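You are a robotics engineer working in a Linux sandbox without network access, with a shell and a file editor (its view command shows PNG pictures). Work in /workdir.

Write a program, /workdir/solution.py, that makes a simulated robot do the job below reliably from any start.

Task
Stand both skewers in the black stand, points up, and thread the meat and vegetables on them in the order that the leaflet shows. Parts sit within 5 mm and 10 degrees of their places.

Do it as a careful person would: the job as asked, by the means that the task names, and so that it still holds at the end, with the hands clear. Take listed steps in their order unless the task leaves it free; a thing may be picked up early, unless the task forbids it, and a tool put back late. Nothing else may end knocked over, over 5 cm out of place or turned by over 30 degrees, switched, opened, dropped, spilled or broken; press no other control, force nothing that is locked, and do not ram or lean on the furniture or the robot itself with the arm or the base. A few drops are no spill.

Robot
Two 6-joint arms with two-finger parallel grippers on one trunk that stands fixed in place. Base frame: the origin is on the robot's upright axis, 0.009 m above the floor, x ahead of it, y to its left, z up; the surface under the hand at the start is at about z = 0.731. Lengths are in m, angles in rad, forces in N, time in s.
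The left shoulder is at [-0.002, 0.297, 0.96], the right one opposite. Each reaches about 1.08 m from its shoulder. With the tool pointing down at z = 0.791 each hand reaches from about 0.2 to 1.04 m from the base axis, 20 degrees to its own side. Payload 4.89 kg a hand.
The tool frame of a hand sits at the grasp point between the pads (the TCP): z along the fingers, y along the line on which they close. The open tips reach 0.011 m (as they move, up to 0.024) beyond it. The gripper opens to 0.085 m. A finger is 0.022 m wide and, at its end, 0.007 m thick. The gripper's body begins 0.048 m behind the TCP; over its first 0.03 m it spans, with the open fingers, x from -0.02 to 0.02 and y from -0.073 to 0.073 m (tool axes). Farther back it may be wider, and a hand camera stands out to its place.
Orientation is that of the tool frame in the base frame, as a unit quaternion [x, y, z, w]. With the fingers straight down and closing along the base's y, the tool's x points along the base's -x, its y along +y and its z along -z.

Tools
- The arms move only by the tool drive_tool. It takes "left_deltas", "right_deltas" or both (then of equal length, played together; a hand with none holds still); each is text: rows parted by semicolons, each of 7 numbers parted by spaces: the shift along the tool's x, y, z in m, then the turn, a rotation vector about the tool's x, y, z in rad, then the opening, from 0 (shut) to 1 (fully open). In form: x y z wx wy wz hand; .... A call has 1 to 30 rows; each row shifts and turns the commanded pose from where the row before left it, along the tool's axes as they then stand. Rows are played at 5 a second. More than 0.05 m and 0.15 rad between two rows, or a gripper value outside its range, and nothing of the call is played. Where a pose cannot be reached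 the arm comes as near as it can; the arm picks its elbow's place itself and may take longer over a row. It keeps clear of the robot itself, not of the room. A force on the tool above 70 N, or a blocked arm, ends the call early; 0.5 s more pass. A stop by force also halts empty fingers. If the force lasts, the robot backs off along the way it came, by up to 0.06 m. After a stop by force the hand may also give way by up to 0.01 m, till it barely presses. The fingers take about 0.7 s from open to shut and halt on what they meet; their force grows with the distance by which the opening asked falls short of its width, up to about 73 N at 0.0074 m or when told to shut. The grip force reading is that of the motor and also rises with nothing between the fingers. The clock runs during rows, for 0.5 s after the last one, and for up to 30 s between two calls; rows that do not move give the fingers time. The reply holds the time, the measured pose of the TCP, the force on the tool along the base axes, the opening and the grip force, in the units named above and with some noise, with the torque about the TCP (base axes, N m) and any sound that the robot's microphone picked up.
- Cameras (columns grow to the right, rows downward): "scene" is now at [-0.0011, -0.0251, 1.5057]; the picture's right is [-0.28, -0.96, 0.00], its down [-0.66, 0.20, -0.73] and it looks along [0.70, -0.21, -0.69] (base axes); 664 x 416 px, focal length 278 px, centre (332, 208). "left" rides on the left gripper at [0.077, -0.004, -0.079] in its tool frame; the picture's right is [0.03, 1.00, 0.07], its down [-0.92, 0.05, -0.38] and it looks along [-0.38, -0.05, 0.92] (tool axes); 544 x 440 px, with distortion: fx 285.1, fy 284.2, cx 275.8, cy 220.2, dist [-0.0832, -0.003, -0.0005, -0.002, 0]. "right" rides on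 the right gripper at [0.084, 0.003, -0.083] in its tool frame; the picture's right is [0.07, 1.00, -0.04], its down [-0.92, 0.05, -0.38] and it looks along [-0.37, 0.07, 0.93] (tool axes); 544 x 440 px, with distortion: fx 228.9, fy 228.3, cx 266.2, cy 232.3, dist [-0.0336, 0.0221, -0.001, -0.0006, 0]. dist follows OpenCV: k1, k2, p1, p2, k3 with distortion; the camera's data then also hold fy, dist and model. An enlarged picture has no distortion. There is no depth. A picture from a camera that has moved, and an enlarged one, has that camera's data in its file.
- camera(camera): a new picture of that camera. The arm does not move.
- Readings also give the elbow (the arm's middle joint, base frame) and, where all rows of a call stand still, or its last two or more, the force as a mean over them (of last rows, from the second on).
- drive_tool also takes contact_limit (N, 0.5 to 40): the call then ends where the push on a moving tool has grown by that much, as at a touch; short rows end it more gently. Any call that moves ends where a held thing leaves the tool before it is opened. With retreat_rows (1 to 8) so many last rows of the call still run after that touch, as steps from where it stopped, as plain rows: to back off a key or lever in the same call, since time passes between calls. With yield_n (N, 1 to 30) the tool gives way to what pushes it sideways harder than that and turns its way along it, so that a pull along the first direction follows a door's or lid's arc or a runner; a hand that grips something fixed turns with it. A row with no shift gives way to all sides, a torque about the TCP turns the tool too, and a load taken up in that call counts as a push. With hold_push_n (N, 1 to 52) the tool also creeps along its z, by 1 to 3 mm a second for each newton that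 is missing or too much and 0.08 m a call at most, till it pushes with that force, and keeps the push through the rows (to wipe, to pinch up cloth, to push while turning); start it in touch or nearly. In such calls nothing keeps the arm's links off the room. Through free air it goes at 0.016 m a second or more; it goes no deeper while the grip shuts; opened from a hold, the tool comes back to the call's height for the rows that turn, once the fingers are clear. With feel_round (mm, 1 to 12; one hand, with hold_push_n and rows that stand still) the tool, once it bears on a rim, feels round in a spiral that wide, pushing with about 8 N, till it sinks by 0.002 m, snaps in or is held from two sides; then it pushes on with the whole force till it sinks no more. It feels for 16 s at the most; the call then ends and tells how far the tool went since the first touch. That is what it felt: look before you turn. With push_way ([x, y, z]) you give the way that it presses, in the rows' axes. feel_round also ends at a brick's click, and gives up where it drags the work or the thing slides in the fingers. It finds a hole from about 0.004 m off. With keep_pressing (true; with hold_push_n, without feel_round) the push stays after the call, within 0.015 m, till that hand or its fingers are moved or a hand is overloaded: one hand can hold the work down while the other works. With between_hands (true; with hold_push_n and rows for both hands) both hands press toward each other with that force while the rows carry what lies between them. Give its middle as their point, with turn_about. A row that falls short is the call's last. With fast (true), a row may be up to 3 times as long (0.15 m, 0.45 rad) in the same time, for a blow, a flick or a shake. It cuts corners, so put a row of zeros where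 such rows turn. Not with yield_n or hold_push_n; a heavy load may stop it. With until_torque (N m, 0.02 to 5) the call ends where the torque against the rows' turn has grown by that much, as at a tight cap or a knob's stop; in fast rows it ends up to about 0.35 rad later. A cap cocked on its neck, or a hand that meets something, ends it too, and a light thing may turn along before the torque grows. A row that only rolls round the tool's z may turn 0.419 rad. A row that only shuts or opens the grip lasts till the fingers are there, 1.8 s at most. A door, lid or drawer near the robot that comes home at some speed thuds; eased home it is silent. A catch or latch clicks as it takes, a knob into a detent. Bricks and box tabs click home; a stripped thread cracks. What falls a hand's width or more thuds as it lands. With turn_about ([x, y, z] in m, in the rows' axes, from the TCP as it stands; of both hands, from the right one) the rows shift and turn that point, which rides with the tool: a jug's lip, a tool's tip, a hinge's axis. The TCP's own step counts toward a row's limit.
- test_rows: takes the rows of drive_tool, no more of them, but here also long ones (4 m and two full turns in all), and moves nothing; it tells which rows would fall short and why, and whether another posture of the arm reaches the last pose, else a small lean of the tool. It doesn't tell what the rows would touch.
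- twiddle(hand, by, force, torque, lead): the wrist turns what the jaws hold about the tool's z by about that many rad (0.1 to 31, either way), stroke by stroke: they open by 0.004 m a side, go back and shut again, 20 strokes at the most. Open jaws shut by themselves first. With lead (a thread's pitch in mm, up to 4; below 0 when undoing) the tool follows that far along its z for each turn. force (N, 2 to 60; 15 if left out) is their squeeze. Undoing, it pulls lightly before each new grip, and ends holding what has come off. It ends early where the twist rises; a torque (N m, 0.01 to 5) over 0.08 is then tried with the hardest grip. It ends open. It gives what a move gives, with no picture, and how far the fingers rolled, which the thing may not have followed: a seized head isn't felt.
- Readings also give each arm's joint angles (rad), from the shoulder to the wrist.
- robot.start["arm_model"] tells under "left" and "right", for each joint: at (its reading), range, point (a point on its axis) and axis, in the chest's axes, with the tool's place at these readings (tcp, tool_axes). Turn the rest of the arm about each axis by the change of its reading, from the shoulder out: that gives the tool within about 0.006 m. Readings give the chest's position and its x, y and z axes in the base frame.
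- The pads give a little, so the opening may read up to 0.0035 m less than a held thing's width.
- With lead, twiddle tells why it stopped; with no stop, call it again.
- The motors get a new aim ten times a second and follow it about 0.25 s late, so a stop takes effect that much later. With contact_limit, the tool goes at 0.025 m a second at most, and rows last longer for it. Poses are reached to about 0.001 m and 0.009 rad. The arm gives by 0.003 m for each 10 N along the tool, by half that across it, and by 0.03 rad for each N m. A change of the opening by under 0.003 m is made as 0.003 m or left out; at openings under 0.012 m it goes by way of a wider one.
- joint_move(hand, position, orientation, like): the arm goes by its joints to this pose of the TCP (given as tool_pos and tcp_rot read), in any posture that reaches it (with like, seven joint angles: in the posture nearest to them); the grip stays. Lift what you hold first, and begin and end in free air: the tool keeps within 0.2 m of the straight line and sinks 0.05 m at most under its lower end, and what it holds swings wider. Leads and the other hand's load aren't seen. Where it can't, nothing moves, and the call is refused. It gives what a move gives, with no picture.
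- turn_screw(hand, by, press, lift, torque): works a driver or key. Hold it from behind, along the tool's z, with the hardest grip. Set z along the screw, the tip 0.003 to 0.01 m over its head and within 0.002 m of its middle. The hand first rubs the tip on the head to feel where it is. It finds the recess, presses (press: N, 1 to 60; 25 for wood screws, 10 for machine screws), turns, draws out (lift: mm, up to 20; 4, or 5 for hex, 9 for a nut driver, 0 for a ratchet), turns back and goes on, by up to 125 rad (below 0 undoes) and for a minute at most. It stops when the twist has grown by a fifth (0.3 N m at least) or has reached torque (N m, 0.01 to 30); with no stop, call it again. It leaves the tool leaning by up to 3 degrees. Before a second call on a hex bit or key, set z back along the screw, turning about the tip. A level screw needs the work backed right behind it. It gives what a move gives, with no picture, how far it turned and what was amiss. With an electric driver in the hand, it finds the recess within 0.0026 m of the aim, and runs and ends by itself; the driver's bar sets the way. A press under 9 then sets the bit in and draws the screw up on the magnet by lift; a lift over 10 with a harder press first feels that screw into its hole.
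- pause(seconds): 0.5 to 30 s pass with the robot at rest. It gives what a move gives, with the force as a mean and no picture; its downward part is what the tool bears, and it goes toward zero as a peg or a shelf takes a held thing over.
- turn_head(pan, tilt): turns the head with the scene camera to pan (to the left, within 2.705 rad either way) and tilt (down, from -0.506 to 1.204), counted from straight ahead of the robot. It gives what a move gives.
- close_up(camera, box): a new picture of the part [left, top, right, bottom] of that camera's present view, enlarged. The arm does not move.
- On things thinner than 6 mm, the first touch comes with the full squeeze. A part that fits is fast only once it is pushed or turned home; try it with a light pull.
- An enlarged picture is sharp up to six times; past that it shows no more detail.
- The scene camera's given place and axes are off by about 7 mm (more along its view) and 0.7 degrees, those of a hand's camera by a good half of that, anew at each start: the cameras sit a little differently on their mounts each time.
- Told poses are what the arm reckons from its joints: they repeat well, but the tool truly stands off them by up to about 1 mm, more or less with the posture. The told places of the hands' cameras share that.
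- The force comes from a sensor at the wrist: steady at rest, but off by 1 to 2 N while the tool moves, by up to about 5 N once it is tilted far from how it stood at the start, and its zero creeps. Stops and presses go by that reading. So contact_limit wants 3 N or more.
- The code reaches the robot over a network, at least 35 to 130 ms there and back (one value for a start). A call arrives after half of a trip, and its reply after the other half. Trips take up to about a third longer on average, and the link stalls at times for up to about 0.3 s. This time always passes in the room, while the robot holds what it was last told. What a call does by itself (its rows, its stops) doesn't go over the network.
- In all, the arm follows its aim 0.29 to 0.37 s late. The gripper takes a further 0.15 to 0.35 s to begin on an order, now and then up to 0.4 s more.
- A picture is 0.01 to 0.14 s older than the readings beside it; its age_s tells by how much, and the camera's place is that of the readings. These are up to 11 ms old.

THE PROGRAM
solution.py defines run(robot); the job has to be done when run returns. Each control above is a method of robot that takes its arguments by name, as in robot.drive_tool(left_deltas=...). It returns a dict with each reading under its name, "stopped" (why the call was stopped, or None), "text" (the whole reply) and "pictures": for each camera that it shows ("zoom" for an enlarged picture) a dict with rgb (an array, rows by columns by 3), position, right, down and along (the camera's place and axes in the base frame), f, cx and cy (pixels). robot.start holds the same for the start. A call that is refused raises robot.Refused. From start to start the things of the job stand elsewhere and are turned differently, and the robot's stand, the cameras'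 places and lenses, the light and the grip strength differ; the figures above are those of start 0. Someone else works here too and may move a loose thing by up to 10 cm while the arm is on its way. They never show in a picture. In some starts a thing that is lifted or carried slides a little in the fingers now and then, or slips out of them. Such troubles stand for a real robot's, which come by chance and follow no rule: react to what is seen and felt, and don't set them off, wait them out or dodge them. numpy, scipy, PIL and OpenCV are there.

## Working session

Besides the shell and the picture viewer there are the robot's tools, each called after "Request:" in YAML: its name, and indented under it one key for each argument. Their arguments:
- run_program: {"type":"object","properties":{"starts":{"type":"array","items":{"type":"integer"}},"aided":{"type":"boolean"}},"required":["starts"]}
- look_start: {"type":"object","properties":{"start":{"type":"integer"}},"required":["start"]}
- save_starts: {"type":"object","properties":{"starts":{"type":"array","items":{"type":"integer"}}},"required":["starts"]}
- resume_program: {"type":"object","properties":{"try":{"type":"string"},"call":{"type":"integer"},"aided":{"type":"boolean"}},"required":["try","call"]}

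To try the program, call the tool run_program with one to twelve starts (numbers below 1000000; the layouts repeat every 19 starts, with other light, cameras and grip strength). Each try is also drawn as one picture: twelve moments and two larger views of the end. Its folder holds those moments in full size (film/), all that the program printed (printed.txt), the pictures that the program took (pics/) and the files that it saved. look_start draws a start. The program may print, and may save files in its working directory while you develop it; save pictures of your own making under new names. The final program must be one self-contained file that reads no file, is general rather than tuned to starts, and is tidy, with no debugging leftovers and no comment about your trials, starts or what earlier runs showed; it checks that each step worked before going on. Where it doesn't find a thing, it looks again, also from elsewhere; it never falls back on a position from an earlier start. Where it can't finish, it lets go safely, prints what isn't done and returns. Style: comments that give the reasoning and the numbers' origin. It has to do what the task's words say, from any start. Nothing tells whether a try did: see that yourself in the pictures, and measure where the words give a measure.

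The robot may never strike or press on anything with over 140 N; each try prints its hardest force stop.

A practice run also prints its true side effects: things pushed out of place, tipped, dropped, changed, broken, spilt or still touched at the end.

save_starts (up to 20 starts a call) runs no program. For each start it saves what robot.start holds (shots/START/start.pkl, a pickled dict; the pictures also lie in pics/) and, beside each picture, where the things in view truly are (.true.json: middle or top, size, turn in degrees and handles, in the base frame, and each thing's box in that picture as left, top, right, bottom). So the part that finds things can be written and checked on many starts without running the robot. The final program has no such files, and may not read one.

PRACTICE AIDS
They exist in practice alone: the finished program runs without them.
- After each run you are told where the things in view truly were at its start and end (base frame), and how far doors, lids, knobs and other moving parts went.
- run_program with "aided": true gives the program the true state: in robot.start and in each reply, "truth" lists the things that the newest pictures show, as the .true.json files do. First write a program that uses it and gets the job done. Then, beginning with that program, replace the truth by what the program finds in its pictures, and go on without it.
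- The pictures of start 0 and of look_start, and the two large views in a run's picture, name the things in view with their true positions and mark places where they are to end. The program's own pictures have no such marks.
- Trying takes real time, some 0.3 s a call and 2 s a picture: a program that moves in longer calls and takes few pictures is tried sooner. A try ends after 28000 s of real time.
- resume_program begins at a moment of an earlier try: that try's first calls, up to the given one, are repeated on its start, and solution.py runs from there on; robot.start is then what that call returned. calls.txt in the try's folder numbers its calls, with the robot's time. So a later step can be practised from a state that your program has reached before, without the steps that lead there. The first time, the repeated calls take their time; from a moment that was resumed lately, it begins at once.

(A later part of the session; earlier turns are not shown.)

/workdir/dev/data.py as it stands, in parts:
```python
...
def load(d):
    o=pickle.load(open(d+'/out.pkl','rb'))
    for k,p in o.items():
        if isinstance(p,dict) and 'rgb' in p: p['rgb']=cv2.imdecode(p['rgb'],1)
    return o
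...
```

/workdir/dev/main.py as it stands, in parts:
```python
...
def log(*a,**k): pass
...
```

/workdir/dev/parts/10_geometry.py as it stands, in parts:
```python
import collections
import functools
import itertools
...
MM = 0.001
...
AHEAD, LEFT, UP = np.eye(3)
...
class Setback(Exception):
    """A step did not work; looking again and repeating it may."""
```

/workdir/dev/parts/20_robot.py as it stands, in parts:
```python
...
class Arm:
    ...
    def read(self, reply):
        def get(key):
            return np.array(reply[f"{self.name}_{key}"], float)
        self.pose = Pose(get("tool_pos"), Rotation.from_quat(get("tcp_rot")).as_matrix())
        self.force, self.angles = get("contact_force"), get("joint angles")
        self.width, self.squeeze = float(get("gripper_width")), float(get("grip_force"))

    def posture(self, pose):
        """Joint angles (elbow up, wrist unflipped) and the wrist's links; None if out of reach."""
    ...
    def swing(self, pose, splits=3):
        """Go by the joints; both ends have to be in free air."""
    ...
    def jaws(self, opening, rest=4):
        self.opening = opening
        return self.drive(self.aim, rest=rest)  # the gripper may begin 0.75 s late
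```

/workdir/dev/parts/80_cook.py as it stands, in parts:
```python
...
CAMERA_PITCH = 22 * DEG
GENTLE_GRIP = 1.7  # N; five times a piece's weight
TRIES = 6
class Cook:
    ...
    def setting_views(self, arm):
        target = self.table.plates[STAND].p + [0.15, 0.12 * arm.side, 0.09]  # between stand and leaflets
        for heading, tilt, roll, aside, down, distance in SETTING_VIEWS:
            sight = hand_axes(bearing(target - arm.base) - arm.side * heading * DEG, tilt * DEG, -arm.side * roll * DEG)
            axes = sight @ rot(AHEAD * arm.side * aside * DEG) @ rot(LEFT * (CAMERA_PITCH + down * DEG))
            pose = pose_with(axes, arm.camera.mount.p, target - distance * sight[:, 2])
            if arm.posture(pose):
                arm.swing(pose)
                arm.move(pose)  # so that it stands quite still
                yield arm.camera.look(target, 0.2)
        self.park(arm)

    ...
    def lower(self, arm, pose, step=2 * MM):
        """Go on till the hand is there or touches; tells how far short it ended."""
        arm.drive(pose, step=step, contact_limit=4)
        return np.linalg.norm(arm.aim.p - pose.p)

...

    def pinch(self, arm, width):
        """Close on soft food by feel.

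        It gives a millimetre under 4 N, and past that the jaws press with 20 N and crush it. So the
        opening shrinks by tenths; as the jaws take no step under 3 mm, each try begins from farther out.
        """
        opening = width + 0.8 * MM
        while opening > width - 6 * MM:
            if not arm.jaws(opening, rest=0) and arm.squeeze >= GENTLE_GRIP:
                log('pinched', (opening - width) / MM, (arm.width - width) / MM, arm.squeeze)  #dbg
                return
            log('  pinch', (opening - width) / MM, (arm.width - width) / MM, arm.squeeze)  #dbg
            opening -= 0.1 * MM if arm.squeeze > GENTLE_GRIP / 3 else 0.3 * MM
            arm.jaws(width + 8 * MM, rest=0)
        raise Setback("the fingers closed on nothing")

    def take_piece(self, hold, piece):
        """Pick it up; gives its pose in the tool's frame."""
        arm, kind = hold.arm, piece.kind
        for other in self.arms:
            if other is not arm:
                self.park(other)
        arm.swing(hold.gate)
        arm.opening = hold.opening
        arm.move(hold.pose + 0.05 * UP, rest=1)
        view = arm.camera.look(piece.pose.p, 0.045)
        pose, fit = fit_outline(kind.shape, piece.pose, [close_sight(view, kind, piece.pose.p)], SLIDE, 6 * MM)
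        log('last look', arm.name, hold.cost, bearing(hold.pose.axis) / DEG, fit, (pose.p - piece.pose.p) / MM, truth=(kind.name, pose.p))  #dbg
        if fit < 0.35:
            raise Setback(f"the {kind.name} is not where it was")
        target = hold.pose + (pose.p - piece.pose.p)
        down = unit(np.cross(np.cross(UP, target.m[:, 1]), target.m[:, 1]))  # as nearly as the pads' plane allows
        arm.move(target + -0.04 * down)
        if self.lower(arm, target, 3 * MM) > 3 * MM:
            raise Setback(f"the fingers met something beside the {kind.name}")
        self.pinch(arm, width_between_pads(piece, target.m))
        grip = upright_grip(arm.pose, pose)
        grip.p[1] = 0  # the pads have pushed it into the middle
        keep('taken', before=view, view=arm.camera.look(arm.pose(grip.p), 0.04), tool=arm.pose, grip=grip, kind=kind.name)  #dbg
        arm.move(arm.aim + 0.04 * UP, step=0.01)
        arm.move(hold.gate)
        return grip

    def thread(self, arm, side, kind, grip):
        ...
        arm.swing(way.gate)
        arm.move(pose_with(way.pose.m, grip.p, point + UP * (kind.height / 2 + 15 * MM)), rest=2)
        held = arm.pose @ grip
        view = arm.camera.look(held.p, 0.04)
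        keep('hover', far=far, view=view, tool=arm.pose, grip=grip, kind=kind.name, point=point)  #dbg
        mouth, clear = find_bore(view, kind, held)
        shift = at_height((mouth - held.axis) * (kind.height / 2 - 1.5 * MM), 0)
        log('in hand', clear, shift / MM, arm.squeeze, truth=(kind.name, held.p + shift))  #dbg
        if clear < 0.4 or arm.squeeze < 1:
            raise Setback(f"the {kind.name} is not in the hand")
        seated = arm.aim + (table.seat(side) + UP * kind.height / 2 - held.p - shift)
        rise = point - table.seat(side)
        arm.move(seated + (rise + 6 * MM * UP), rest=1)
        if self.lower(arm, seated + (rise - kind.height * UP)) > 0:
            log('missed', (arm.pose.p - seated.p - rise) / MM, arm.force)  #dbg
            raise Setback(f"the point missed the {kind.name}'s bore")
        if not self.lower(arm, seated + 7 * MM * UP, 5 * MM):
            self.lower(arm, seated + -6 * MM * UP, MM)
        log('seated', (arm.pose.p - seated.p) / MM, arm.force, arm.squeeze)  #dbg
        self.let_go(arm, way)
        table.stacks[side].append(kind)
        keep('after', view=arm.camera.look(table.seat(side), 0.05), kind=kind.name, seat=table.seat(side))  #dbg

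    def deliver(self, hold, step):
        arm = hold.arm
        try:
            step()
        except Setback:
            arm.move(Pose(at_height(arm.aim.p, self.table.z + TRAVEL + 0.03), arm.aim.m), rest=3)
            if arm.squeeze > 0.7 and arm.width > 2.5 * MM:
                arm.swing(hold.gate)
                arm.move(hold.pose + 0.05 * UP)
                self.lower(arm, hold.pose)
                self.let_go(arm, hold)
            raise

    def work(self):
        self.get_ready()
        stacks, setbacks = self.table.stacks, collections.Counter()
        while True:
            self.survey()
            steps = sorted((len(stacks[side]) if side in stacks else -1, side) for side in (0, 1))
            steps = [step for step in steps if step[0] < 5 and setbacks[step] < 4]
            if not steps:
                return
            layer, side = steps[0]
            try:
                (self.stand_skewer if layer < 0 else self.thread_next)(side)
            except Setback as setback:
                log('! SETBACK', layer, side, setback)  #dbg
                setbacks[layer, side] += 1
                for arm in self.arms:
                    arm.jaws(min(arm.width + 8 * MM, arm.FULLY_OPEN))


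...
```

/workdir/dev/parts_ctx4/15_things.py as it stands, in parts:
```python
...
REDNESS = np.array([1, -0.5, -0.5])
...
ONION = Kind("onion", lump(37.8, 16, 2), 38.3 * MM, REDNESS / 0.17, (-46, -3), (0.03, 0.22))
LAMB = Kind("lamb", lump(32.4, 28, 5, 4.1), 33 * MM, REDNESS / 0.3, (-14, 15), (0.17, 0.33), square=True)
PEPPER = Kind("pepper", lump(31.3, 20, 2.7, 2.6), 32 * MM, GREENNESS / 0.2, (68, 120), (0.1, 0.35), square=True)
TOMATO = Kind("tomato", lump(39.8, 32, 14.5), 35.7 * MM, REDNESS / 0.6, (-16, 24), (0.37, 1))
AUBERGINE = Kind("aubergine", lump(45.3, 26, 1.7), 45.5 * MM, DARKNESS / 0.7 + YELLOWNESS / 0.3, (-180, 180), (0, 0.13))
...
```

```bash
cd /workdir/dev && cat > gp4.py <<'E'
import pickle,glob,numpy as np
for d in sorted(glob.glob('../runs/027*/o.pkl')):
  for name,arm,g,rec,lifts in pickle.load(open(d,'rb')):
    w=np.array([r[0]-g for r in rec]); F=np.array([(r[2][3]+r[3][3])/2 for r in rec])
    t=np.argmax(F>0.3); acc=None
    for i in range(t,len(w)):
        if F[i]>=max(1.5-(w[t]-w[i])*3.3,0.5): acc=i;break
    print(d[-14:-6],name[:3],'touch %.2f acc %.2f F %.1f end %.2f'%(w[t],w[acc],F[acc],w[-1]),' '.join('%.1f'%f for f in F[max(t-2,0):t+22]))
E
python gp4.py
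```

```text
start106 tom touch 0.80 acc 0.21 F 1.1 end -0.78 0.0 0.1 0.6 0.1 0.1 0.0 0.0 0.1 0.0 0.1 0.1 0.1 0.0 0.1 0.1 0.2 0.1 0.1 0.0 0.1 1.1 0.4 0.2 0.3
start106 tom touch 0.60 acc 0.37 F 0.9 end -0.09 0.1 0.1 0.7 0.6 0.8 0.2 0.6 0.8 0.6 0.9 0.8 1.1 1.6 1.2 0.8 1.3 1.1 1.1 1.2 0.9 1.1 0.9 1.0 0.0
start110 pep touch -0.80 acc -0.87 F 1.4 end -1.99 0.1 0.1 1.4 1.1 1.4 0.7 1.0 0.2 0.0 0.3 1.7 1.2 1.4 0.6 1.1 2.5 1.6 2.0 1.1 2.7 1.8 1.5 1.4 3.0
start110 tom touch 1.40 acc 0.44 F 1.4 end -1.24 0.4 0.1 0.0 0.1 0.1 0.0 0.1 0.1 0.1 0.1 0.0 0.1 0.1 0.1 0.1 0.1 0.1 0.1 0.0 0.2 0.1 0.1
start110 kof touch -0.20 acc -0.20 F 1.5 end -1.45 0.1 0.1 1.5 1.6 0.6 0.4 0.3 0.2 0.6 2.0 1.6 1.3 0.9 0.9 0.7 2.5 1.3 1.1 1.1 2.8 2.3 1.6 1.1 3.5
start110 kof touch -0.60 acc -0.60 F 1.8 end -1.85 0.0 0.0 1.8 1.4 1.1 0.4 0.8 0.2 2.2 2.2 1.2 1.1 2.8 1.8 1.1 1.1 3.5 1.7 1.6 0.8 2.8 2.3 1.3 3.5
start110 tom touch 0.80 acc 0.21 F 1.4 end -0.85 0.2 0.2 0.3 0.2 0.0 0.1 0.1 0.1 0.1 0.1 0.1 0.1 0.2 0.0 0.3 0.0 0.0 0.1 0.0 0.0 1.4 1.5 0.7 0.8
start113 tom touch 0.80 acc 0.44 F 1.6 end -0.49 0.1 0.0 0.7 0.5 0.7 0.3 0.5 0.1 0.1 0.1 0.1 0.1 0.0 1.6 0.9 0.8 0.2 0.5 0.2 2.2 0.9 0.6 0.5 2.2
start113 kof touch 0.80 acc 0.27 F 1.2 end -0.75 0.1 0.1 0.4 0.2 0.2 0.1 0.1 0.1 0.1 0.0 0.0 0.1 0.0 0.1 0.1 0.1 0.1 0.1 1.2 1.1 0.5 0.8 0.2 0.4
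start113 kof touch 0.00 acc -0.26 F 1.6 end -1.25 0.1 0.1 1.0 0.7 0.3 0.4 0.6 0.0 0.1 0.1 1.6 1.1 0.6 0.5 0.3 1.6 1.1 0.8 0.2 2.2 1.1 0.6 1.9 1.4
start113 tom touch 0.40 acc 0.23 F 1.8 end -0.56 0.1 0.2 1.0 1.1 0.3 0.5 0.1 1.8 0.8 0.6 0.4 2.3 1.2 0.8 0.5 2.3 1.4 0.8 2.1 1.4 0.8 2.6 1.6 0.7
start117 pep touch -0.40 acc -0.86 F 1.6 end -1.98 0.1 0.1 0.8 0.2 0.0 0.1 0.0 0.2 0.1 0.1 0.0 0.1 0.1 0.1 0.2 0.1 1.6 0.6 0.0 1.5 0.7 1.8 0.8 1.6
start117 tom touch 0.20 acc 0.10 F 1.2 end -0.72 0.1 0.1 0.9 0.4 0.2 1.2 0.7 1.6 0.6 1.9 0.5 1.5 1.9 0.8 1.9 2.0 0.7 1.9 2.0 1.9 1.9 2.2 1.9 1.9
start117 kof touch -1.00 acc -1.10 F 1.2 end -2.02 0.1 0.1 1.5 0.2 0.3 1.2 0.6 0.1 1.4 0.7 1.6 0.1 1.8 0.9 1.6 0.2 1.4 0.7 1.5 2.2 2.5 2.3 2.3 2.3
start117 kof touch 0.60 acc 0.60 F 1.6 end -0.26 0.1 0.0 1.6 0.5 1.2 0.7 1.0 0.6 1.6 0.7 1.4 2.1 1.8 2.5 2.1 2.2 2.5 2.2 1.9 2.2 1.9 1.9 2.5 2.5
start117 tom touch 0.40 acc 0.40 F 1.8 end -0.66 0.1 0.1 1.8 0.4 0.2 0.1 1.1 0.5 0.2 1.2 1.1 1.4 0.8 1.6 0.7 1.5 0.6 1.8 2.0 0.8 1.8 2.2 2.5 2.1
```

```bash
cd /workdir && python - <<'E'
import re
p='dev/parts/80_cook.py'; s=open(p).read()
a=s.index('    def pinch(self'); b=s.index('    def take_piece')
s=s[:a]+'''    def pinch(self, arm, width):
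        """Close on soft food by feel.

        A millimetre under its width the jaws press with 20 N and crush it. So the opening shrinks
        by tenths; as the jaws take no step under 3 mm, each try begins from farther out.
        """
        opening, wanted = width + 1.3 * MM, GENTLE_GRIP
        while opening > width - 4 * MM:
            arm.jaws(opening, rest=0)
            squeeze = arm.feel()
            log('  pinch', (opening - width) / MM, (arm.width - width) / MM, squeeze)  #dbg
            if squeeze >= wanted:
                log('pinched', (opening - width) / MM, (arm.width - width) / MM, squeeze)  #dbg
                return
            if squeeze < TOUCH:
                opening -= 0.12 * MM
            else:  # a very soft piece never pushes back with the whole force
                opening, wanted = opening - 0.03 * MM, max(wanted - 0.1, 0.6)
            arm.jaws(width + 8 * MM, rest=0)
        raise Setback("the fingers closed on nothing")

'''+s[b:]
s=s.replace("GENTLE_GRIP = 1.7  # N; five times a piece's weight","GENTLE_GRIP = 1.2  # N; four times a piece's weight\nTOUCH = 0.4")
s=s.replace("if clear < 0.4 or arm.squeeze < 1:","if clear < 0.4:")
s=s.replace("if arm.squeeze > 0.7 and arm.width","if arm.feel() > TOUCH and arm.width")
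s=s.replace('''            if arm.posture(pose):
                arm.swing(pose)
''','''            with contextlib.suppress(Setback):  # some may be out of reach; the others suffice
                arm.swing(pose)
''')
s=s.replace("contact_limit=4","contact_limit=3.5").replace("seated + -6 * MM * UP, MM","seated + -2 * MM * UP, MM")
s=s.replace("setbacks[step] < 4","setbacks[step] < 3")
open(p,'w').write(s)
p='dev/parts/10_geometry.py'; s=open(p).read(); s=s.replace("import functools","import contextlib\nimport functools"); open(p,'w').write(s)
p='dev/parts/20_robot.py'; s=open(p).read(); s+='''
    def feel(self):
        """The grip force. One reading is off by 0.3 N, so unless it is plainly nothing, three are taken."""
        readings = [self.squeeze]
        while len(readings) < 3 and np.mean(readings) > 0.15:
            self.read(self.robot.pause(seconds=0.5))
            readings.append(self.squeeze)
        return np.mean(readings)
'''; open(p,'w').write(s)
p='dev/parts/15_things.py'; s=open(p).read()
s=s.replace("33 * MM, REDNESS","32.5 * MM, REDNESS").replace("32 * MM, GREEN","31.5 * MM, GREEN").replace("35.7 * MM","36.2 * MM"); open(p,'w').write(s)
E
python dev/build.py dev
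```

```text
(no output)
```

Request:
run_program:
  starts: [200,201,202,203,204,205]
  aided: true

```text
start 200: the program ran to its end; ended at 1219 s after 845 calls; force stops 0; side effects: none; picture: runs/028_start200/film.png
truly, at the start (base frame, m): skewer stand middle [0.884, -0.179, 0.754], turned 84.0 degrees; steel skewer middle [0.709, -0.188, 0.763], turned -175.0 degrees; steel skewer middle [0.762, -0.196, 0.763], turned 171.0 degrees; red onion round middle [0.976, -0.553, 0.744], turned -117.0 degrees; lamb cube middle [0.687, -0.009, 0.75], turned 3.0 degrees; green pepper chunk middle [0.891, -0.36, 0.756], turned -155.0 degrees; lamb cube middle [0.729, 0.133, 0.75], turned 73.0 degrees; small tomato middle [0.701, -0.367, 0.752], turned 171.0 degrees; aubergine round middle [0.832, -0.476, 0.759], turned -135.0 degrees; kofte ball middle [0.881, 0.026, 0.758], turned 13.0 degrees; aubergine round middle [0.74, -0.565, 0.759], turned 138.0 degrees; kofte ball middle [0.808, 0.273, 0.748], turned 16.0 degrees; small tomato middle [0.775, -0.421, 0.762], turned 166.0 degrees; vegetable board middle [0.832, -0.473, 0.741], turned -96.0 degrees
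truly, at the end (base frame, m): skewer stand middle [0.884, -0.179, 0.754], turned 84.0 degrees; steel skewer middle [0.879, -0.233, 0.858], turned 64.0 degrees; steel skewer middle [0.89, -0.124, 0.858], turned 72.0 degrees; red onion round middle [0.89, -0.123, 0.815], turned -120.0 degrees; lamb cube middle [0.889, -0.123, 0.885], turned -5.0 degrees; green pepper chunk middle [0.889, -0.124, 0.861], turned 171.0 degrees; lamb cube middle [0.89, -0.125, 0.837], turned -6.0 degrees; small tomato middle [0.891, -0.125, 0.915], turned 160.0 degrees; aubergine round middle [0.878, -0.234, 0.82], turned -121.0 degrees; kofte ball middle [0.878, -0.233, 0.895], turned -29.0 degrees; aubergine round middle [0.88, -0.233, 0.87], turned 136.0 degrees; kofte ball middle [0.877, -0.233, 0.845], turned -50.0 degrees; small tomato middle [0.879, -0.233, 0.923], turned 154.0 degrees
1217.5 ! end; real 991 cpu 25.2

start 201: the program ran to its end; ended at 447 s after 299 calls; force stops 0; side effects: none; picture: runs/028_start201/film.png
truly, at the start (base frame, m): skewer stand middle [0.872, -0.002, 0.762], turned -75.0 degrees; steel skewer middle [0.66, -0.064, 0.771], turned -160.0 degrees; steel skewer middle [0.718, -0.049, 0.771], turned -160.0 degrees; red onion round middle [0.693, -0.223, 0.752], turned 72.0 degrees; lamb cube middle [0.946, 0.333, 0.758], turned 93.0 degrees; green pepper chunk middle [0.738, -0.27, 0.76], turned 74.0 degrees; lamb cube middle [0.674, 0.126, 0.758], turned -137.0 degrees; small tomato middle [0.984, -0.215, 0.76], turned 22.0 degrees; aubergine round middle [0.859, -0.362, 0.767], turned 17.0 degrees; kofte ball middle [0.707, 0.308, 0.761], turned 74.0 degrees; aubergine round middle [0.704, -0.502, 0.757],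 turned 53.0 degrees; kofte ball middle [0.775, 0.367, 0.761], turned -47.0 degrees; small tomato middle [0.679, -0.301, 0.76], turned 39.0 degrees; vegetable board middle [0.865, -0.34, 0.749], turned -78.0 degrees; skewer rest middle [0.683, -0.033, 0.759], turned -75.0 degrees
truly, at the end (base frame, m): skewer stand middle [0.872, -0.002, 0.762], turned -75.0 degrees; steel skewer middle [0.858, 0.051, 0.866], turned 77.0 degrees; steel skewer middle [0.718, -0.049, 0.771], turned -160.0 degrees; red onion round middle [0.857, 0.052, 0.823], turned 141.0 degrees; lamb cube middle [0.857, 0.051, 0.845], turned 117.0 degrees; green pepper chunk middle [0.738, -0.27, 0.76], turned 74.0 degrees; lamb cube middle [0.674, 0.126, 0.758], turned -137.0 degrees; small tomato middle [0.984, -0.215, 0.76], turned 22.0 degrees; aubergine round middle [0.859, -0.362, 0.767], turned 17.0 degrees; kofte ball middle [0.707, 0.308, 0.761], turned 74.0 degrees; aubergine round middle [0.704, -0.502, 0.757], turned 53.0 degrees; kofte ball middle [0.775, 0.367, 0.761], turned -47.0 degrees; small tomato middle [0.679, -0.301, 0.76], turned 39.0 degrees
 147.8 ! SETBACK -1 1 no skewer can be taken 
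 153.8 ! SETBACK -1 1 no skewer can be taken 
 159.7 ! SETBACK -1 1 no skewer can be taken 
 391.6 ! SETBACK 2 0 the pepper cannot be taken 
 411.4 ! SETBACK 2 0 the pepper cannot be taken 
 434.3 ! SETBACK 2 0 the pepper cannot be taken 
 444.6 ! end; real 329 cpu 21.8

start 202: the program ran to its end; ended at 1201 s after 845 calls; force stops 0; side effects: none; picture: runs/028_start202/film.png
truly, at the start (base frame, m): skewer stand middle [0.896, -0.088, 0.761], turned -102.0 degrees; steel skewer middle [0.669, -0.127, 0.77], turned -168.0 degrees; steel skewer middle [0.739, -0.122, 0.77], turned 15.0 degrees; red onion round middle [0.732, -0.396, 0.751], turned -57.0 degrees; lamb cube middle [0.862, 0.342, 0.757], turned -163.0 degrees; green pepper chunk middle [0.829, -0.603, 0.753], turned 59.0 degrees; lamb cube middle [0.79, -0.005, 0.757], turned 99.0 degrees; small tomato middle [0.694, -0.305, 0.759], turned 154.0 degrees; aubergine round middle [0.975, -0.278, 0.756], turned -70.0 degrees; kofte ball middle [0.962, 0.127, 0.755], turned 127.0 degrees; aubergine round middle [0.899, -0.347, 0.766], turned -62.0 degrees; kofte ball middle [0.738, 0.255, 0.755], turned 120.0 degrees; small tomato middle [0.852, -0.268, 0.769], turned -45.0 degrees; skewer rest middle [0.696, -0.099, 0.758], turned -83.0 degrees; meat board middle [0.844, 0.185, 0.748], turned -98.0 degrees; vegetable board middle [0.872, -0.393, 0.748], turned -80.0 degrees
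truly, at the end (base frame, m): skewer stand middle [0.896, -0.088, 0.761], turned -102.0 degrees; steel skewer middle [0.885, -0.142, 0.865], turned 70.0 degrees; steel skewer middle [0.908, -0.035, 0.865], turned 73.0 degrees; red onion round middle [0.909, -0.035, 0.822], turned -74.0 degrees; lamb cube middle [0.907, -0.034, 0.891], turned 172.0 degrees; green pepper chunk middle [0.909, -0.035, 0.867], turned 79.0 degrees; lamb cube middle [0.908, -0.035, 0.844], turned 80.0 degrees; small tomato middle [0.908, -0.036, 0.921], turned 127.0 degrees; aubergine round middle [0.886, -0.143, 0.877], turned -107.0 degrees; kofte ball middle [0.884, -0.142, 0.902], turned 141.0 degrees; aubergine round middle [0.886, -0.143, 0.827], turned -90.0 degrees; kofte ball middle [0.886, -0.143, 0.852], turned 93.0 degrees; small tomato middle [0.885, -0.143, 0.93], turned -72.0 degrees
1199.8 ! end; real 927 cpu 24

start 203: the program ran to its end; ended at 1121 s after 771 calls; force stops 0; side effects: st tomato1 on the floor; picture: runs/028_start203/film.png
truly, at the start (base frame, m): skewer stand middle [0.878, -0.087, 0.754], turned -101.0 degrees; steel skewer middle [0.693, -0.093, 0.763], turned -169.0 degrees; steel skewer middle [0.752, -0.088, 0.763], turned -169.0 degrees; red onion round middle [0.694, -0.386, 0.744], turned 98.0 degrees; lamb cube middle [0.821, 0.078, 0.76], turned 74.0 degrees; green pepper chunk middle [0.838, -0.311, 0.756], turned 103.0 degrees; lamb cube middle [0.94, 0.351, 0.75], turned 170.0 degrees; small tomato middle [0.975, -0.281, 0.752], turned 83.0 degrees; aubergine round middle [0.905, -0.306, 0.759], turned -100.0 degrees; kofte ball middle [0.704, 0.136, 0.758], turned 168.0 degrees; aubergine round middle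 [0.873, -0.576, 0.749], turned 162.0 degrees; kofte ball middle [0.773, 0.372, 0.748], turned -130.0 degrees; small tomato middle [0.688, -0.279, 0.752], turned 161.0 degrees; vegetable board middle [0.88, -0.376, 0.741], turned -75.0 degrees; skewer rest middle [0.72, -0.066, 0.751], turned -85.0 degrees; meat board middle [0.787, 0.178, 0.741], turned -107.0 degrees
truly, at the end (base frame, m): skewer stand middle [0.878, -0.087, 0.754], turned -101.0 degrees; steel skewer middle [0.867, -0.141, 0.858], turned 71.0 degrees; steel skewer middle [0.889, -0.033, 0.858], turned 73.0 degrees; red onion round middle [0.889, -0.034, 0.815], turned 83.0 degrees; lamb cube middle [0.888, -0.033, 0.885], turned -11.0 degrees; green pepper chunk middle [0.889, -0.033, 0.861], turned 79.0 degrees; lamb cube middle [0.889, -0.034, 0.837], turned 174.0 degrees; small tomato middle [0.975, -0.281, 0.752], turned 83.0 degrees; aubergine round middle [0.867, -0.141, 0.87], turned -126.0 degrees; kofte ball middle [0.866, -0.141, 0.895], turned 111.0 degrees; aubergine round middle [0.868, -0.141, 0.82], turned 154.0 degrees; kofte ball middle [0.867, -0.141, 0.845], turned -136.0 degrees; small tomato middle [-0.323, -1.293, 0.012], turned 145.0 degrees
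1120.0 ! end; real 873 cpu 24.7

start 204: the program ran to its end; ended at 1146 s after 822 calls; force stops 0; side effects: none; picture: runs/028_start204/film.png
truly, at the start (base frame, m): skewer stand middle [0.911, -0.098, 0.757], turned -82.0 degrees; steel skewer middle [0.699, -0.029, 0.766], turned -160.0 degrees; steel skewer middle [0.744, -0.041, 0.766], turned -171.0 degrees; red onion round middle [0.694, -0.314, 0.747], turned -47.0 degrees; lamb cube middle [0.815, 0.069, 0.753], turned -11.0 degrees; green pepper chunk middle [0.7, -0.555, 0.749], turned 154.0 degrees; lamb cube middle [0.782, -0.403, 0.763], turned 2.0 degrees; small tomato middle [0.849, 0.296, 0.765], turned 90.0 degrees; aubergine round middle [0.924, -0.404, 0.762], turned -21.0 degrees; kofte ball middle [0.631, -0.035, 0.751], turned 92.0 degrees; aubergine round middle [0.669, -0.476, 0.752], turned 67.0 degrees; kofte ball middle [0.8, 0.222, 0.761], turned 130.0 degrees; small tomato middle [0.7, -0.25, 0.755], turned -173.0 degrees; skewer rest middle [0.72, -0.008, 0.754], turned -92.0 degrees; meat board middle [0.845, 0.233, 0.744], turned -93.0 degrees
truly, at the end (base frame, m): skewer stand middle [0.911, -0.098, 0.757], turned -82.0 degrees; steel skewer middle [0.903, -0.044, 0.861], turned 72.0 degrees; steel skewer middle [0.919, -0.152, 0.861], turned 70.0 degrees; red onion round middle [0.902, -0.043, 0.818], turned -57.0 degrees; lamb cube middle [0.903, -0.044, 0.887], turned 99.0 degrees; green pepper chunk middle [0.903, -0.045, 0.864], turned 94.0 degrees; lamb cube middle [0.902, -0.044, 0.84], turned 5.0 degrees; small tomato middle [0.902, -0.044, 0.917], turned 113.0 degrees; aubergine round middle [0.92, -0.152, 0.873], turned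 -6.0 degrees; kofte ball middle [0.92, -0.153, 0.848], turned 56.0 degrees; aubergine round middle [0.92, -0.152, 0.823], turned 70.0 degrees; kofte ball middle [0.918, -0.153, 0.898], turned 83.0 degrees; small tomato middle [0.919, -0.153, 0.926], turned 170.0 degrees
1144.5 ! end; real 893 cpu 25

start 205: the program ran to its end; ended at 1120 s after 822 calls; force stops 0; side effects: none; picture: runs/028_start205/film.png
truly, at the start (base frame, m): skewer stand middle [0.879, -0.196, 0.755], turned -93.0 degrees; steel skewer middle [0.628, -0.305, 0.764], turned 165.0 degrees; steel skewer middle [0.693, -0.308, 0.764], turned -179.0 degrees; red onion round middle [0.804, 0.167, 0.755], turned 160.0 degrees; lamb cube middle [0.616, 0.01, 0.751], turned -170.0 degrees; green pepper chunk middle [0.66, -0.45, 0.747], turned 90.0 degrees; lamb cube middle [0.683, 0.02, 0.751], turned 77.0 degrees; small tomato middle [0.643, -0.562, 0.753], turned -65.0 degrees; aubergine round middle [0.884, -0.635, 0.76], turned -134.0 degrees; kofte ball middle [0.997, 0.041, 0.749], turned -80.0 degrees; aubergine round middle [0.908, -0.568, 0.76], turned 39.0 degrees; kofte ball middle [0.808, -0.464, 0.759], turned -177.0 degrees; small tomato middle [0.963, -0.363, 0.753], turned -5.0 degrees; skewer rest middle [0.665, -0.281, 0.752], turned -95.0 degrees; vegetable board middle [0.855, -0.556, 0.742], turned -105.0 degrees; meat board middle [0.875, 0.088, 0.742], turned -91.0 degrees
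truly, at the end (base frame, m): skewer stand middle [0.879, -0.196, 0.755], turned -93.0 degrees; steel skewer middle [0.883, -0.141, 0.859], turned 71.0 degrees; steel skewer middle [0.876, -0.251, 0.859], turned 64.0 degrees; red onion round middle [0.884, -0.141, 0.816], turned 112.0 degrees; lamb cube middle [0.883, -0.141, 0.885], turned 177.0 degrees; green pepper chunk middle [0.883, -0.141, 0.861], turned 87.0 degrees; lamb cube middle [0.882, -0.141, 0.838], turned 177.0 degrees; small tomato middle [0.876, -0.249, 0.923], turned -58.0 degrees; aubergine round middle [0.877, -0.251, 0.87], turned -137.0 degrees; kofte ball middle [0.876, -0.25, 0.895], turned -74.0 degrees; aubergine round middle [0.877, -0.251, 0.82], turned 66.0 degrees; kofte ball middle [0.878, -0.251, 0.845], turned 170.0 degrees; small tomato middle [0.883, -0.141, 0.915], turned -24.0 degrees
1118.5 ! end; real 897 cpu 24.1
```

```bash
cd /workdir; grep -v "  pinch" runs/028_start203/log.txt | cut -c1-170 | tail -22; echo; grep -h "pinched" runs/028*/log.txt | awk '{printf "%s/%s ",$3,$5}'; echo; grep -h "in hand" runs/028*/log.txt | cut -c16-120 | awk '{print}' | sed 's/  */ /g' | paste - - | cut -c1-200
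```

```text
 869.1 pinched -0.5 0.2 3.13 
 881.3 stand by right 0.576 [ 0.672 -0.877  0.   ] 
 884.4 in hand 0.513 [ 2.3 -1.4  0. ] 2.9 | err [ 1.5 -1.1  0.7] tilt 0
 895.7 seated [-0.496  0.272 -0.305] [ 0.8  0.2 -2.8] 3.1 
 903.7 stand 0.84 
 915.4 inspect tomato 0.937 0.963 [-0.026 -0.006  1.   ] | err [-0.1 -0.6  0.9] tilt 0
 919.0 last look right 0.121 15 0.981 [-0.192  0.232  0.   ] | err [-0.3 -0.4  0.1] tilt 0
 985.8 pinched -0.41 0.355 0.833 
 997.9 stand by right 0.674 [ 0.642 -1.119  0.   ] 
1001.3 in hand 0.52 [1.1 2.9 0. ] 0 | err [-84.9 249.9 249. ] tilt 0
1012.2 seated [-0.275 -0.309 -0.919] [ 1.4  0.6 -3.5] 0 
1020.2 stand 0.839 
1031.7 inspect tomato 0.919 0.967 [-0.025 -0.008  1.   ] | err [-0.2 -0.   0.4] tilt 0
1035.3 last look right 0.121 15 0.979 [-0.145  0.412  0.   ] | err [-0.3  0.4  0.1] tilt 0
1086.5 pinched -0.5 -0.645 1.33 
1098.6    > drive_tool heard: thud 
1098.6 stand by right 0.669 [ 0.48  -1.027  0.   ] 
1100.4    > joint_move heard: thud, thud 
1101.9 in hand 0.551 [-9.3  3.4  0. ] 0 | err [-117.   142.4  248.9] tilt 0
1112.3 seated [-0.423  0.242 -0.532] [ 1.   0.8 -3. ] 0.1 
1120.0 stand 0.841 
1120.0 ! end; real 873 cpu 24.7 

-0.14/1.27 -0.14/1.43 0.28/1.03 -0.5/2.4 0.22/1.8 -0.92/1.4 0.34/1.3 -0.74/1.5 -0.62/1.1 -0.8/0.733 -0.38/1.27 -0.53/1.1 -0.62/1.87 -0.62/1.47 0.34/1.6 0.34/1.77 -0.47/1.53 -0.23/0.967 0.4/2.43 -0.74/2.73 -0.5/1.3 -0.56/1 0.22/1.67 0.22/1.4 0.34/2.23 0.46/2.2 -0.35/1.8 -0.02/2.57 0.46/2.4 -0.5/3.13 -0.41/0.833 -0.5/1.33 -0.38/1.2 -0.32/1.33 0.34/1.43 -0.02/1.7 -0.53/1.27 -0.53/1.17 -0.29/1.53 0.58/1.3 -0.47/0.933 -0.32/1.23 -0.26/1.93 -0.26/2.27 0.34/2.5 -0.74/1.97 -0.26/1.43 -0.02/2.27 0.34/2.23 -0.32/1.8 -0.02/1.8 -0.35/2.37 
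0.932 [-0.075 -0.057 0. ] 1.5 | err [-0.1 -0.3 -0.1] tilt 0	0.732 [-0.126 -0.108 0. ] 0.8 | err [ 0.2 -0. -0.1] tilt 0
0.661 [0.68 0.138 0. ] 1.4 | err [ 0.6 -0.1 -0.3] tilt 0	0.56 [ 1.7 -0.4 0. ] 1.6 | err [ 2.1 -0.9 -0.5] tilt 0
0.799 [-0.277 -0.443 0. ] 2 | err [-0.5 0. -0.5] tilt 0	0.759 [-0.27 -0.372 0. ] 1.7 | err [-0.3 -0.5 0.1] tilt 0
0.697 [ 0.035 -0.277 0. ] 1.3 | err [ 0.2 0.1 -0.1] tilt 0	0.449 [ 2.5 -0.6 0. ] 1.6 | err [ 2.4 -1.5 -0.2] tilt 0
0.667 [ 0.456 -0.509 0. ] 1.1 | err [ 0.2 -0. -0.6] tilt 0	0.629 [ 0.185 -0.077 0. ] 0.7 | err [-0.4 0.1 0.1] tilt 0
0.922 [0.29 0.289 0. ] 1 | err [0.8 0.4 0.7] tilt 0	0.698 [0.776 0.354 0. ] 1.5 | err [0.5 0.5 0.3] tilt 0
0.939 [0.066 0.165 0. ] 2.1 | err [-0. -0.1 0.6] tilt 0	0.712 [0.29 0.015 0. ] 1.2 | err [ 0.7 -0.1 0.1] tilt 0
0.707 [ 0.372 -0.409 0. ] 2.1 | err [ 0.6 -0.5 0.8] tilt 0	0.686 [ 1.497 -0.634 0. ] 1.7 | err [ 1.4 0.1 -0.3] tilt 0
0.869 [ 0.072 -0.396 0. ] 1.4 | err [ 0.1 -0.4 0.6] tilt 0	0.71 [ 0.297 -0.155 0. ] 0.3 | err [-0.2 0. 0.4] tilt 0
0.711 [ 0.263 -0.441 0. ] 3.1 | err [-0.5 -0.5 0.4] tilt 0	0.526 [ 1.7 -1.2 0. ] 3.2 | err [ 1.1 -0.6 -0.2] tilt 0
0.642 [-0.149 0.051 0. ] 0.9 | err [ 0.6 -0.4 0.4] tilt 0	0.631 [0.032 0.143 0. ] 0.1 | err [ 0.4 -0.2 -0.2] tilt 0
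0.935 [-0.228 -0.221 0. ] 1.5 | err [-0.3 -0.3 -0.1] tilt 0	0.733 [-0.14 -0.768 0. ] 1.4 | err [-0.1 -0.4 0.3] tilt 0
0.703 [ 0.4 -0.443 0. ] 2.2 | err [ 0.8 0.3 -0.3] tilt 0	0.668 [ 0.914 -1.031 0. ] 1.8 | err [ 1.5 -0.7 -0.1] tilt 0
0.86 [ 0.128 -0.362 0. ] 1.7 | err [ 0.1 -0.2 -0.3] tilt 0	0.705 [-0.205 -0.272 0. ] 2.6 | err [-0.1 -0.2 -0.2] tilt 0
0.692 [0.526 0.097 0. ] 2.1 | err [ 0.1 -0.3 -0.2] tilt 0	0.513 [ 2.3 -1.4 0. ] 2.9 | err [ 1.5 -1.1 0.7] tilt 0
0.52 [1.1 2.9 0. ] 0 | err [-84.9 249.9 249. ] tilt 0	0.551 [-9.3 3.4 0. ] 0 | err [-117. 142.4 248.9] tilt 0
0.935 [ 0.063 -0.232 0. ] 0.5 | err [ 0.5 -0.3 -1. ] tilt 0	0.756 [-0.473 -0.319 0. ] 1.3 | err [ 0. 0.2 -0.2] tilt 0
0.716 [-0.044 0.266 0. ] 1.6 | err [-0.1 0.3 -0.3] tilt 0	0.804 [ 0.136 -0.448 0. ] 1.8 | err [ 0.5 0.1 -0.8] tilt 0
0.877 [-0.008 0.01 0. ] 1.7 | err [-0.1 0.1 -0.3] tilt 0	0.761 [-0.487 -0.004 0. ] 1.5 | err [-0.8 0.6 0.3] tilt 0
0.757 [0.313 0.452 0. ] 1.7 | err [ 0.4 0.7 -0.6] tilt 0	0.62 [1.9 0. 0. ] 1.2 | err [ 1.4 0.4 -0.5] tilt 0
0.651 [0.342 0.019 0. ] 1.3 | err [ 0.4 0.7 -0.4] tilt 0	0.69 [-0.046 0.033 0. ] 0.7 | err [ 0.3 -0.1 -0.6] tilt 0
0.914 [-0.456 -0.286 0. ] 2.4 | err [ 0. 0.1 -0.5] tilt 0	0.778 [-0.175 -0.272 0. ] 2.7 | err [-0.4 -0.8 -0.4] tilt 0
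0.706 [-0.201 -0.042 0. ] 2.7 | err [-0.4 0.3 -0.3] tilt 0	0.779 [0.122 0.117 0. ] 1.7 | err [ 0.5 -0.2 -0.8] tilt 0
0.887 [-0.166 -0.011 0. ] 1.5 | err [ 0.3 -0.5 -0.1] tilt 0	0.746 [0.262 0.006 0. ] 2.5 | err [ 0.1 0.1 -0.9] tilt 0
0.728 [-0.205 -0.131 0. ] 2.7 | err [ 0.1 0.3 -1. ] tilt 0	0.597 [ 1.265 -0.499 0. ] 1.7 | err [ 1.1 -0.7 -0.1] tilt 0
0.685 [-0.012 -0.32 0. ] 1.5 | err [ 0.5 0.1 -0.5] tilt 0	0.679 [ 0.225 -0.255 0. ] 2.3 | err [ 0. -0.7 -1. ] tilt 0
```

```bash
cd /workdir/dev && cat > tr1.py <<'E'
import pickle,glob,sys,re
kind=sys.argv[2]
for d in sorted(glob.glob('../runs/'+sys.argv[1])):
    T=pickle.load(open(d+'/trace.pkl','rb')); L=open(d+'/log.txt').read().split('\n'); cur=None
    for i,l in enumerate(L):
        w=l.split()
        if len(w)<3: continue
        if w[1]=='inspect': cur=w[2]
        if w[1]=='last': arm=w[3]
        if w[1]=='pinched': t0=float(w[0]); pre=' '.join('%s'%x.split()[4][:3] for x in L[i-9:i] if ' pinch ' in x); o=w[2]
        if w[1]=='seated' and cur==kind:
            R=[r for r in T if t0-.2<=r['t']<=float(w[0]) and arm+'_grip_force' in r]
            print(d[-3:],arm[0],o,'[',pre,'] w=%.1f'%(R[0][arm+'_gripper_width']*1000),' '.join('%s%.1f'%(r['call'][0],r[arm+'_grip_force']) for r in R),'w=%.1f'%(R[-1][arm+'_gripper_width']*1000))
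E
python tr1.py '028*' tomato; echo;  python tr1.py '028*' kofte; echo; python tr1.py '028*' onion
```

```text
200 r -0.62 [ 0.3 0.1 0 0.5 0.6 0.4 0.4 0.7 1.1 ] w=35.5 p0.8 d1.1 d0.8 j1.1 d0.9 j0.4 d1.1 d1.1 d1.1 d1.2 d1.7 w=35.5
200 r -0.8 [ 0.7 0.5 0.2 0.5 0.5 0.4 0.6 0.1 0.7 ] w=35.2 p0.6 d1.1 d1.0 j0.9 d1.0 j0.8 d0.7 d0.6 d0.6 d0.9 d0.9 w=35.2
202 r -0.5 [ 0 0.1 0 0 0.1 0 0.1 0.1 1.3 ] w=35.5 p1.2 d1.2 d0.8 j1.0 d1.1 j0.9 d0.9 d0.4 d0.6 d1.4 d1.3 w=35.5
202 r -0.56 [ 0.1 0 0 0.1 0.7 0.4 0.2 0.5 1 ] w=36.0 p1.2 d0.8 d0.3 j0.4 d1.4 j0.6 d0.1 d0.3 d0.1 d0.6 d0.5 w=36.0
203 r -0.41 [ 0 0.1 0.1 0.7 0.7 0.7 0.7 0.5 0.8 ] w=36.5 p1.0 d0.2 d0.0 j0.1 d0.0 j0.1 d0.0 d0.1 d0.1 d0.1 d0.0 w=36.0
203 r -0.5 [ 0 0.4 0.1 0.1 0 0.1 0.1 0.1 1.3 ] w=35.5 p1.5 d1.4 d1.0 j1.6 d0.0 j0.0 d0.0 d0.1 d0.1 d0.1 d0.1 w=35.2
204 l -0.47 [ 0 0.1 0.1 0.1 0.6 0.4 0.6 0.3 0.9 ] w=35.6 p0.5 d0.7 d0.9 j1.3 d0.9 j0.7 d1.3 d0.8 d0.5 d1.3 d0.9 w=35.6
204 r -0.32 [ 0.1 0.1 0.1 0 0.1 0.9 0.4 0.2 1.2 ] w=36.0 p0.9 d1.0 d0.2 j0.6 d1.2 j0.7 d0.7 d1.4 d0.7 d1.1 d1.3 w=36.0
205 r -0.02 [ 0.1 0 0 0.1 0 0.1 0.1 0 1.8 ] w=36.0 p1.6 d1.6 d1.3 j1.8 d2.0 j1.7 d1.5 d1.6 d1.5 d1.8 d2.2 w=36.0
205 r -0.35 [ 0.1 1.0 0.6 0.3 0.2 0.3 0.5 0.4 2.3 ] w=36.0 p2.7 d2.4 d2.1 j2.4 d2.4 j2.3 d2.3 d2.2 d2.1 d2.5 d2.0 w=36.0

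200 r -0.5 [ 0.1 0.1 0.1 0 0 0 0.1 0 2.4 ] w=39.5 p2.6 d2.4 d2.4 j1.9 d2.0 j2.8 d1.6 d2.2 d2.4 d2.2 d1.9 w=39.5
200 r -0.74 [ 0.1 0.1 0.1 0 0 0 0 0.1 1.5 ] w=39.1 p1.4 d1.2 d1.6 j1.3 d1.0 j1.4 d1.6 d1.1 d2.4 d1.2 d2.1 w=39.1
202 r 0.34 [ 0 0.1 0.1 0 0.1 0.1 0 0.1 1.7 ] w=40.1 p1.8 d1.7 d1.5 j2.0 d1.7 j1.0 d1.7 d1.9 d1.8 d1.6 d1.8 w=40.1
202 l -0.74 [ 0.1 0 0.1 0 0 0 0.1 0 2.7 ] w=39.1 p2.8 d3.5 d2.6 j2.7 d3.4 j3.3 d3.2 d3.0 d2.8 d2.8 d2.9 w=39.1
203 l 0.46 [ 0 0.1 0 0.1 0 0.1 0.1 2.2 ] w=40.5 p2.0 d1.9 d1.7 j1.7 d1.7 j1.9 d1.8 d1.9 d1.9 d2.1 d1.7 w=40.5
203 r -0.5 [ 0.1 0.2 0.1 0.1 0 0.1 0 0.1 3.1 ] w=40.0 p3.0 d2.9 d3.1 j3.0 d3.0 j2.8 d2.9 d3.5 d3.3 d3.3 d3.1 w=40.0
204 r -0.02 [ 0.1 0 0.2 0.2 0 0 0.1 0.1 1.7 ] w=40.3 p1.6 d1.4 d1.7 j1.4 d1.3 j1.1 d1.8 d1.5 d1.2 d1.4 d1.7 w=40.0
204 r 0.58 [ 0.1 0.1 0.1 0.1 0.1 0 1.3 ] w=40.3 p1.5 d1.6 d0.8 j1.3 d1.0 j1.2 d1.2 d0.8 d1.1 d1.2 d1.5 w=40.3
205 r -0.74 [ 1.0 0.5 0.4 0.6 0.2 0.4 0.1 0.1 1.9 ] w=39.2 p2.0 d1.2 d1.7 j1.8 d1.8 j1.8 d1.7 d1.7 d1.1 d1.8 d2.2 w=39.2
205 l -0.32 [ 0.1 0.6 0.3 0.3 0.3 0.4 0.3 0.2 1.8 ] w=39.6 p1.3 d1.8 d1.6 j1.6 d1.8 j2.2 d1.7 d1.9 d2.4 d1.8 d1.9 w=39.6

200 r -0.14 [ 0 0 0.1 0.1 0.1 0.1 0 0.1 1.2 ] w=38.0 p1.3 d1.1 d1.4 j1.7 d1.5 j1.8 d1.5 d1.5 d1.3 d1.1 d1.0 w=38.0
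201 l -0.38 [ 0 0 0.2 0 0 0 0.1 0.1 1.2 ] w=38.1 p0.9 d0.9 d0.5 j0.8 d0.8 j1.1 d1.0 d0.5 d1.1 d1.0 d1.1 w=38.1
202 r -0.62 [ 0 0 0.1 0.1 0.1 0 0 0 1.8 ] w=37.7 p2.0 d1.5 d2.6 j1.5 d1.6 j2.0 d2.1 d2.1 d2.2 d1.8 d2.1 w=37.7
203 r 0.22 [ 0.1 0.1 0.1 0 0 0.1 0 0.1 1.6 ] w=38.5 p1.4 d1.8 d1.4 j1.2 d1.3 j1.5 d1.5 d1.4 d1.5 d1.9 d1.2 w=38.5
204 r -0.38 [ 0 0.1 0.1 0.1 0 0.1 0.1 0 1.2 ] w=38.0 p0.9 d1.0 d0.8 j1.0 d1.0 j0.6 d0.5 d1.1 d1.3 d1.3 d0.8 w=38.0
205 r -0.26 [ 0.1 0.1 0.1 0 0.1 0 0.1 0.1 1.9 ] w=38.0 p2.1 d1.8 d2.2 j2.4 d1.8 j2.2 d2.4 d2.2 d2.1 d1.9 d2.4 w=38.0
```

```bash
cd /workdir/dev && python - <<'E'
import pickle,glob,numpy as np
T=pickle.load(open('../runs/028_start203/trace.pkl','rb'))
import collections
print(collections.Counter((r['call'],bool(r.get('truth'))) for r in T))
print([r for r in T if r.get('truth')][5]['truth'][:2]); print(T[100].keys())
E
```

```text
Counter({('drive_tool', True): 448, ('close_up', True): 174, ('joint_move', True): 89, ('pause', True): 58, ('turn_head', True): 1})
[{'name': 'skewer stand', 'centre': [0.878, -0.087, 0.754], 'size': [0.22, 0.11, 0.036], 'yaw': -101.0, 'tilt': 0, 'foot_top_z': [0.736, 0.772]}, {'name': 'steel skewer', 'centre': [0.693, -0.093, 0.763], 'size': [0.033, 0.033, 0.224], 'yaw': -169.0, 'tilt': 90, 'foot_top_z': [0.746, 0.78]}]
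dict_keys(['call', 't', 'args', 'stopped', 'time_s', 'left_tool_pos', 'left_tcp_rot', 'left_contact_force', 'left_torque', 'left_gripper_width', 'left_grip_force', 'left_joint angles', 'left_elbow', 'right_tool_pos', 'right_tcp_rot', 'right_contact_force', 'right_torque', 'right_gripper_width', 'right_grip_force', 'right_joint angles', 'right_elbow', "right joints allow a turn about the tool's z of", 'chest position', 'chest axes', 'head pan, tilt', 'truth'])
```

```bash
cd /workdir/dev && cat > tr2.py <<'E'
import pickle,glob,sys,numpy as np
from scipy.spatial.transform import Rotation as Ro
np.set_printoptions(precision=1,suppress=True,linewidth=200)
d,name,arm,t0,t1=sys.argv[1:6]
T=pickle.load(open(glob.glob('../runs/'+d)[0]+'/trace.pkl','rb'))
for r in T:
    if arm+'_tool_pos' in r: p=np.array(r[arm+'_tool_pos']); m=Ro.from_quat(r[arm+'_tcp_rot']).as_matrix()
    if float(t0)<=r['t']<=float(t1):
        c=sorted([t for t in r.get('truth') or [] if name in t['name']],key=lambda t:np.linalg.norm(t['centre']-p))
        print('%.1f'%r['t'],r['call'][:5],(p*1000).round(),r.get(arm+'_gripper_width'),r.get(arm+'_grip_force'),r.get(arm+'_contact_force'),*([(c[0]['centre']-p)@m*1000,c[0]['yaw'],c[0]['tilt']] if c else []),r['stopped'] or '')
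E
python tr2.py '028*203' tomato right 972 999; echo; python tr2.py '028*203' tomato right 1080 1103
```

```text
973.0 drive [ 678. -282.  761.] 0.044 0.1 [1.5, 0.5, -2.6] [-0.5  0.5 13.6] 161.0 0 
974.4 drive [ 678. -282.  761.] 0.036 1.0 [1.7, 0.7, -2.6] [-0.5  0.5 13.6] 161.0 0 
975.4 pause [ 678. -282.  761.] 0.036 0.7 [1.3, 0.5, -2.6] [-0.5  0.5 13.6] 161.0 0 
976.5 pause [ 678. -282.  761.] 0.036 0.4 [1.7, 0.5, -2.6] [-0.5  0.5 13.6] 161.0 0 
977.8 drive [ 678. -282.  761.] 0.044 0.0 [1.4, 0.4, -2.8] [-0.5  0.5 13.6] 161.0 0 
979.0 drive [ 678. -282.  761.] 0.0365 1.0 [1.6, 0.5, -2.7] [-0.5  0.5 13.6] 161.0 0 
980.0 pause [ 678. -282.  761.] 0.036 0.0 [1.7, 0.6, -2.9] [-0.5  0.5 13.6] 161.0 0 
981.1 pause [ 678. -282.  761.] 0.0365 0.6 [1.6, 0.7, -2.7] [-0.5  0.5 13.6] 161.0 0 
982.4 drive [ 678. -282.  761.] 0.044 0.1 [1.7, 0.6, -2.7] [-0.5  0.5 13.6] 161.0 0 
983.7 drive [ 678. -282.  761.] 0.0365 0.4 [1.7, 0.3, -2.7] [-0.5  0.5 13.6] 161.0 0 
984.8 pause [ 678. -282.  761.] 0.0365 1.1 [1.7, 0.5, -2.7] [-0.5  0.5 13.6] 161.0 0 
985.8 pause [ 678. -282.  761.] 0.0365 1.0 [1.6, 0.7, -2.4] [-0.5  0.5 13.6] 161.0 0 
985.8 close [ 678. -282.  761.] None None None [-0.5  0.5 13.6] 161.0 0 
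987.6 drive [ 678. -282.  801.] 0.036 0.2 [2.1, 0.3, -3.1] [-30.2   0.3  39.6] 157.0 0 
989.8 drive [ 678. -282. 1075.] 0.036 0.0 [1.2, 0.3, -2.8] [-236.3    1.3  220.4] 157.0 0 
997.0 joint [ 743.  -96. 1076.] 0.036 0.1 [1.2, 0.9, -3.5] [-255.2  191.9  200.2] 157.0 0 
997.9 drive [ 743.  -96. 1076.] 0.036 0.0 [0.9, 0.6, -3.2] [-255.   192.3  200. ] 157.0 0 
997.9 close [ 743.  -96. 1076.] None None None [-255.   192.3  200. ] 157.0 0 
997.9 close [ 743.  -96. 1076.] None None None [-255.   192.3  200. ] 157.0 0 

1080.7 pause [ 678. -282.  761.] 0.0365 0.1 [2.4, 0.2, -2.3] [-0.1  0.4 13.6] 157.0 0 
1081.7 pause [ 678. -282.  761.] 0.0365 0.2 [2.2, 0.1, -2.4] [-0.1  0.4 13.6] 157.0 0 
1083.0 drive [ 678. -282.  761.] 0.0445 0.0 [2.4, 0.2, -2.5] [-0.1  0.4 13.6] 157.0 0 
1084.3 drive [ 678. -282.  761.] 0.0355 0.7 [2.3, 0.1, -2.4] [-0.1  0.4 13.6] 157.0 0 
1085.4 pause [ 678. -282.  761.] 0.0355 1.8 [2.3, 0.1, -2.3] [-0.1  0.4 13.6] 157.0 0 
1086.5 pause [ 678. -282.  761.] 0.0355 1.5 [2.2, 0.2, -2.4] [-0.1  0.4 13.6] 157.0 0 
1086.5 close [ 678. -282.  761.] None None None [-0.1  0.4 13.6] 157.0 0 
1088.3 drive [ 678. -282.  801.] 0.0352 1.4 [1.7, 0.4, -3.6] [-6.3 -0.1 18.2] 155.0 5 
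1090.4 drive [ 678. -283. 1075.] 0.0355 1.0 [1.5, 0.5, -2.9] [-8.9  0.  20.1] 155.0 7 
1097.7 joint [ 716. -189. 1075.] 0.0352 1.6 [1.0, 0.6, -4.9] [-17.4  -0.2  26.2] 129.0 7 
1098.6 drive [ 716. -189. 1076.] 0.0352 0.0 [1.0, 0.8, -4.0] [-64.8  39.3 418.1] 83.0 0 
1098.6 close [ 716. -189. 1076.] None None None [-64.8  39.3 418.1] 83.0 0 
1098.6 close [ 716. -189. 1076.] None None None [-64.8  39.3 418.1] 83.0 0 
1100.4 joint [ 857. -139. 1076.] 0.0352 0.0 [0.7, 0.4, -3.1] [-149.7  115.6  321.9] 83.0 0 
1101.9 drive [ 858. -140. 1010.] 0.0352 0.0 [0.8, 0.4, -3.2] [-100.1  115.   277.3] 83.0 0 
1101.9 close [ 858. -140. 1010.] None None None [-100.1  115.   277.3] 83.0 0 
```

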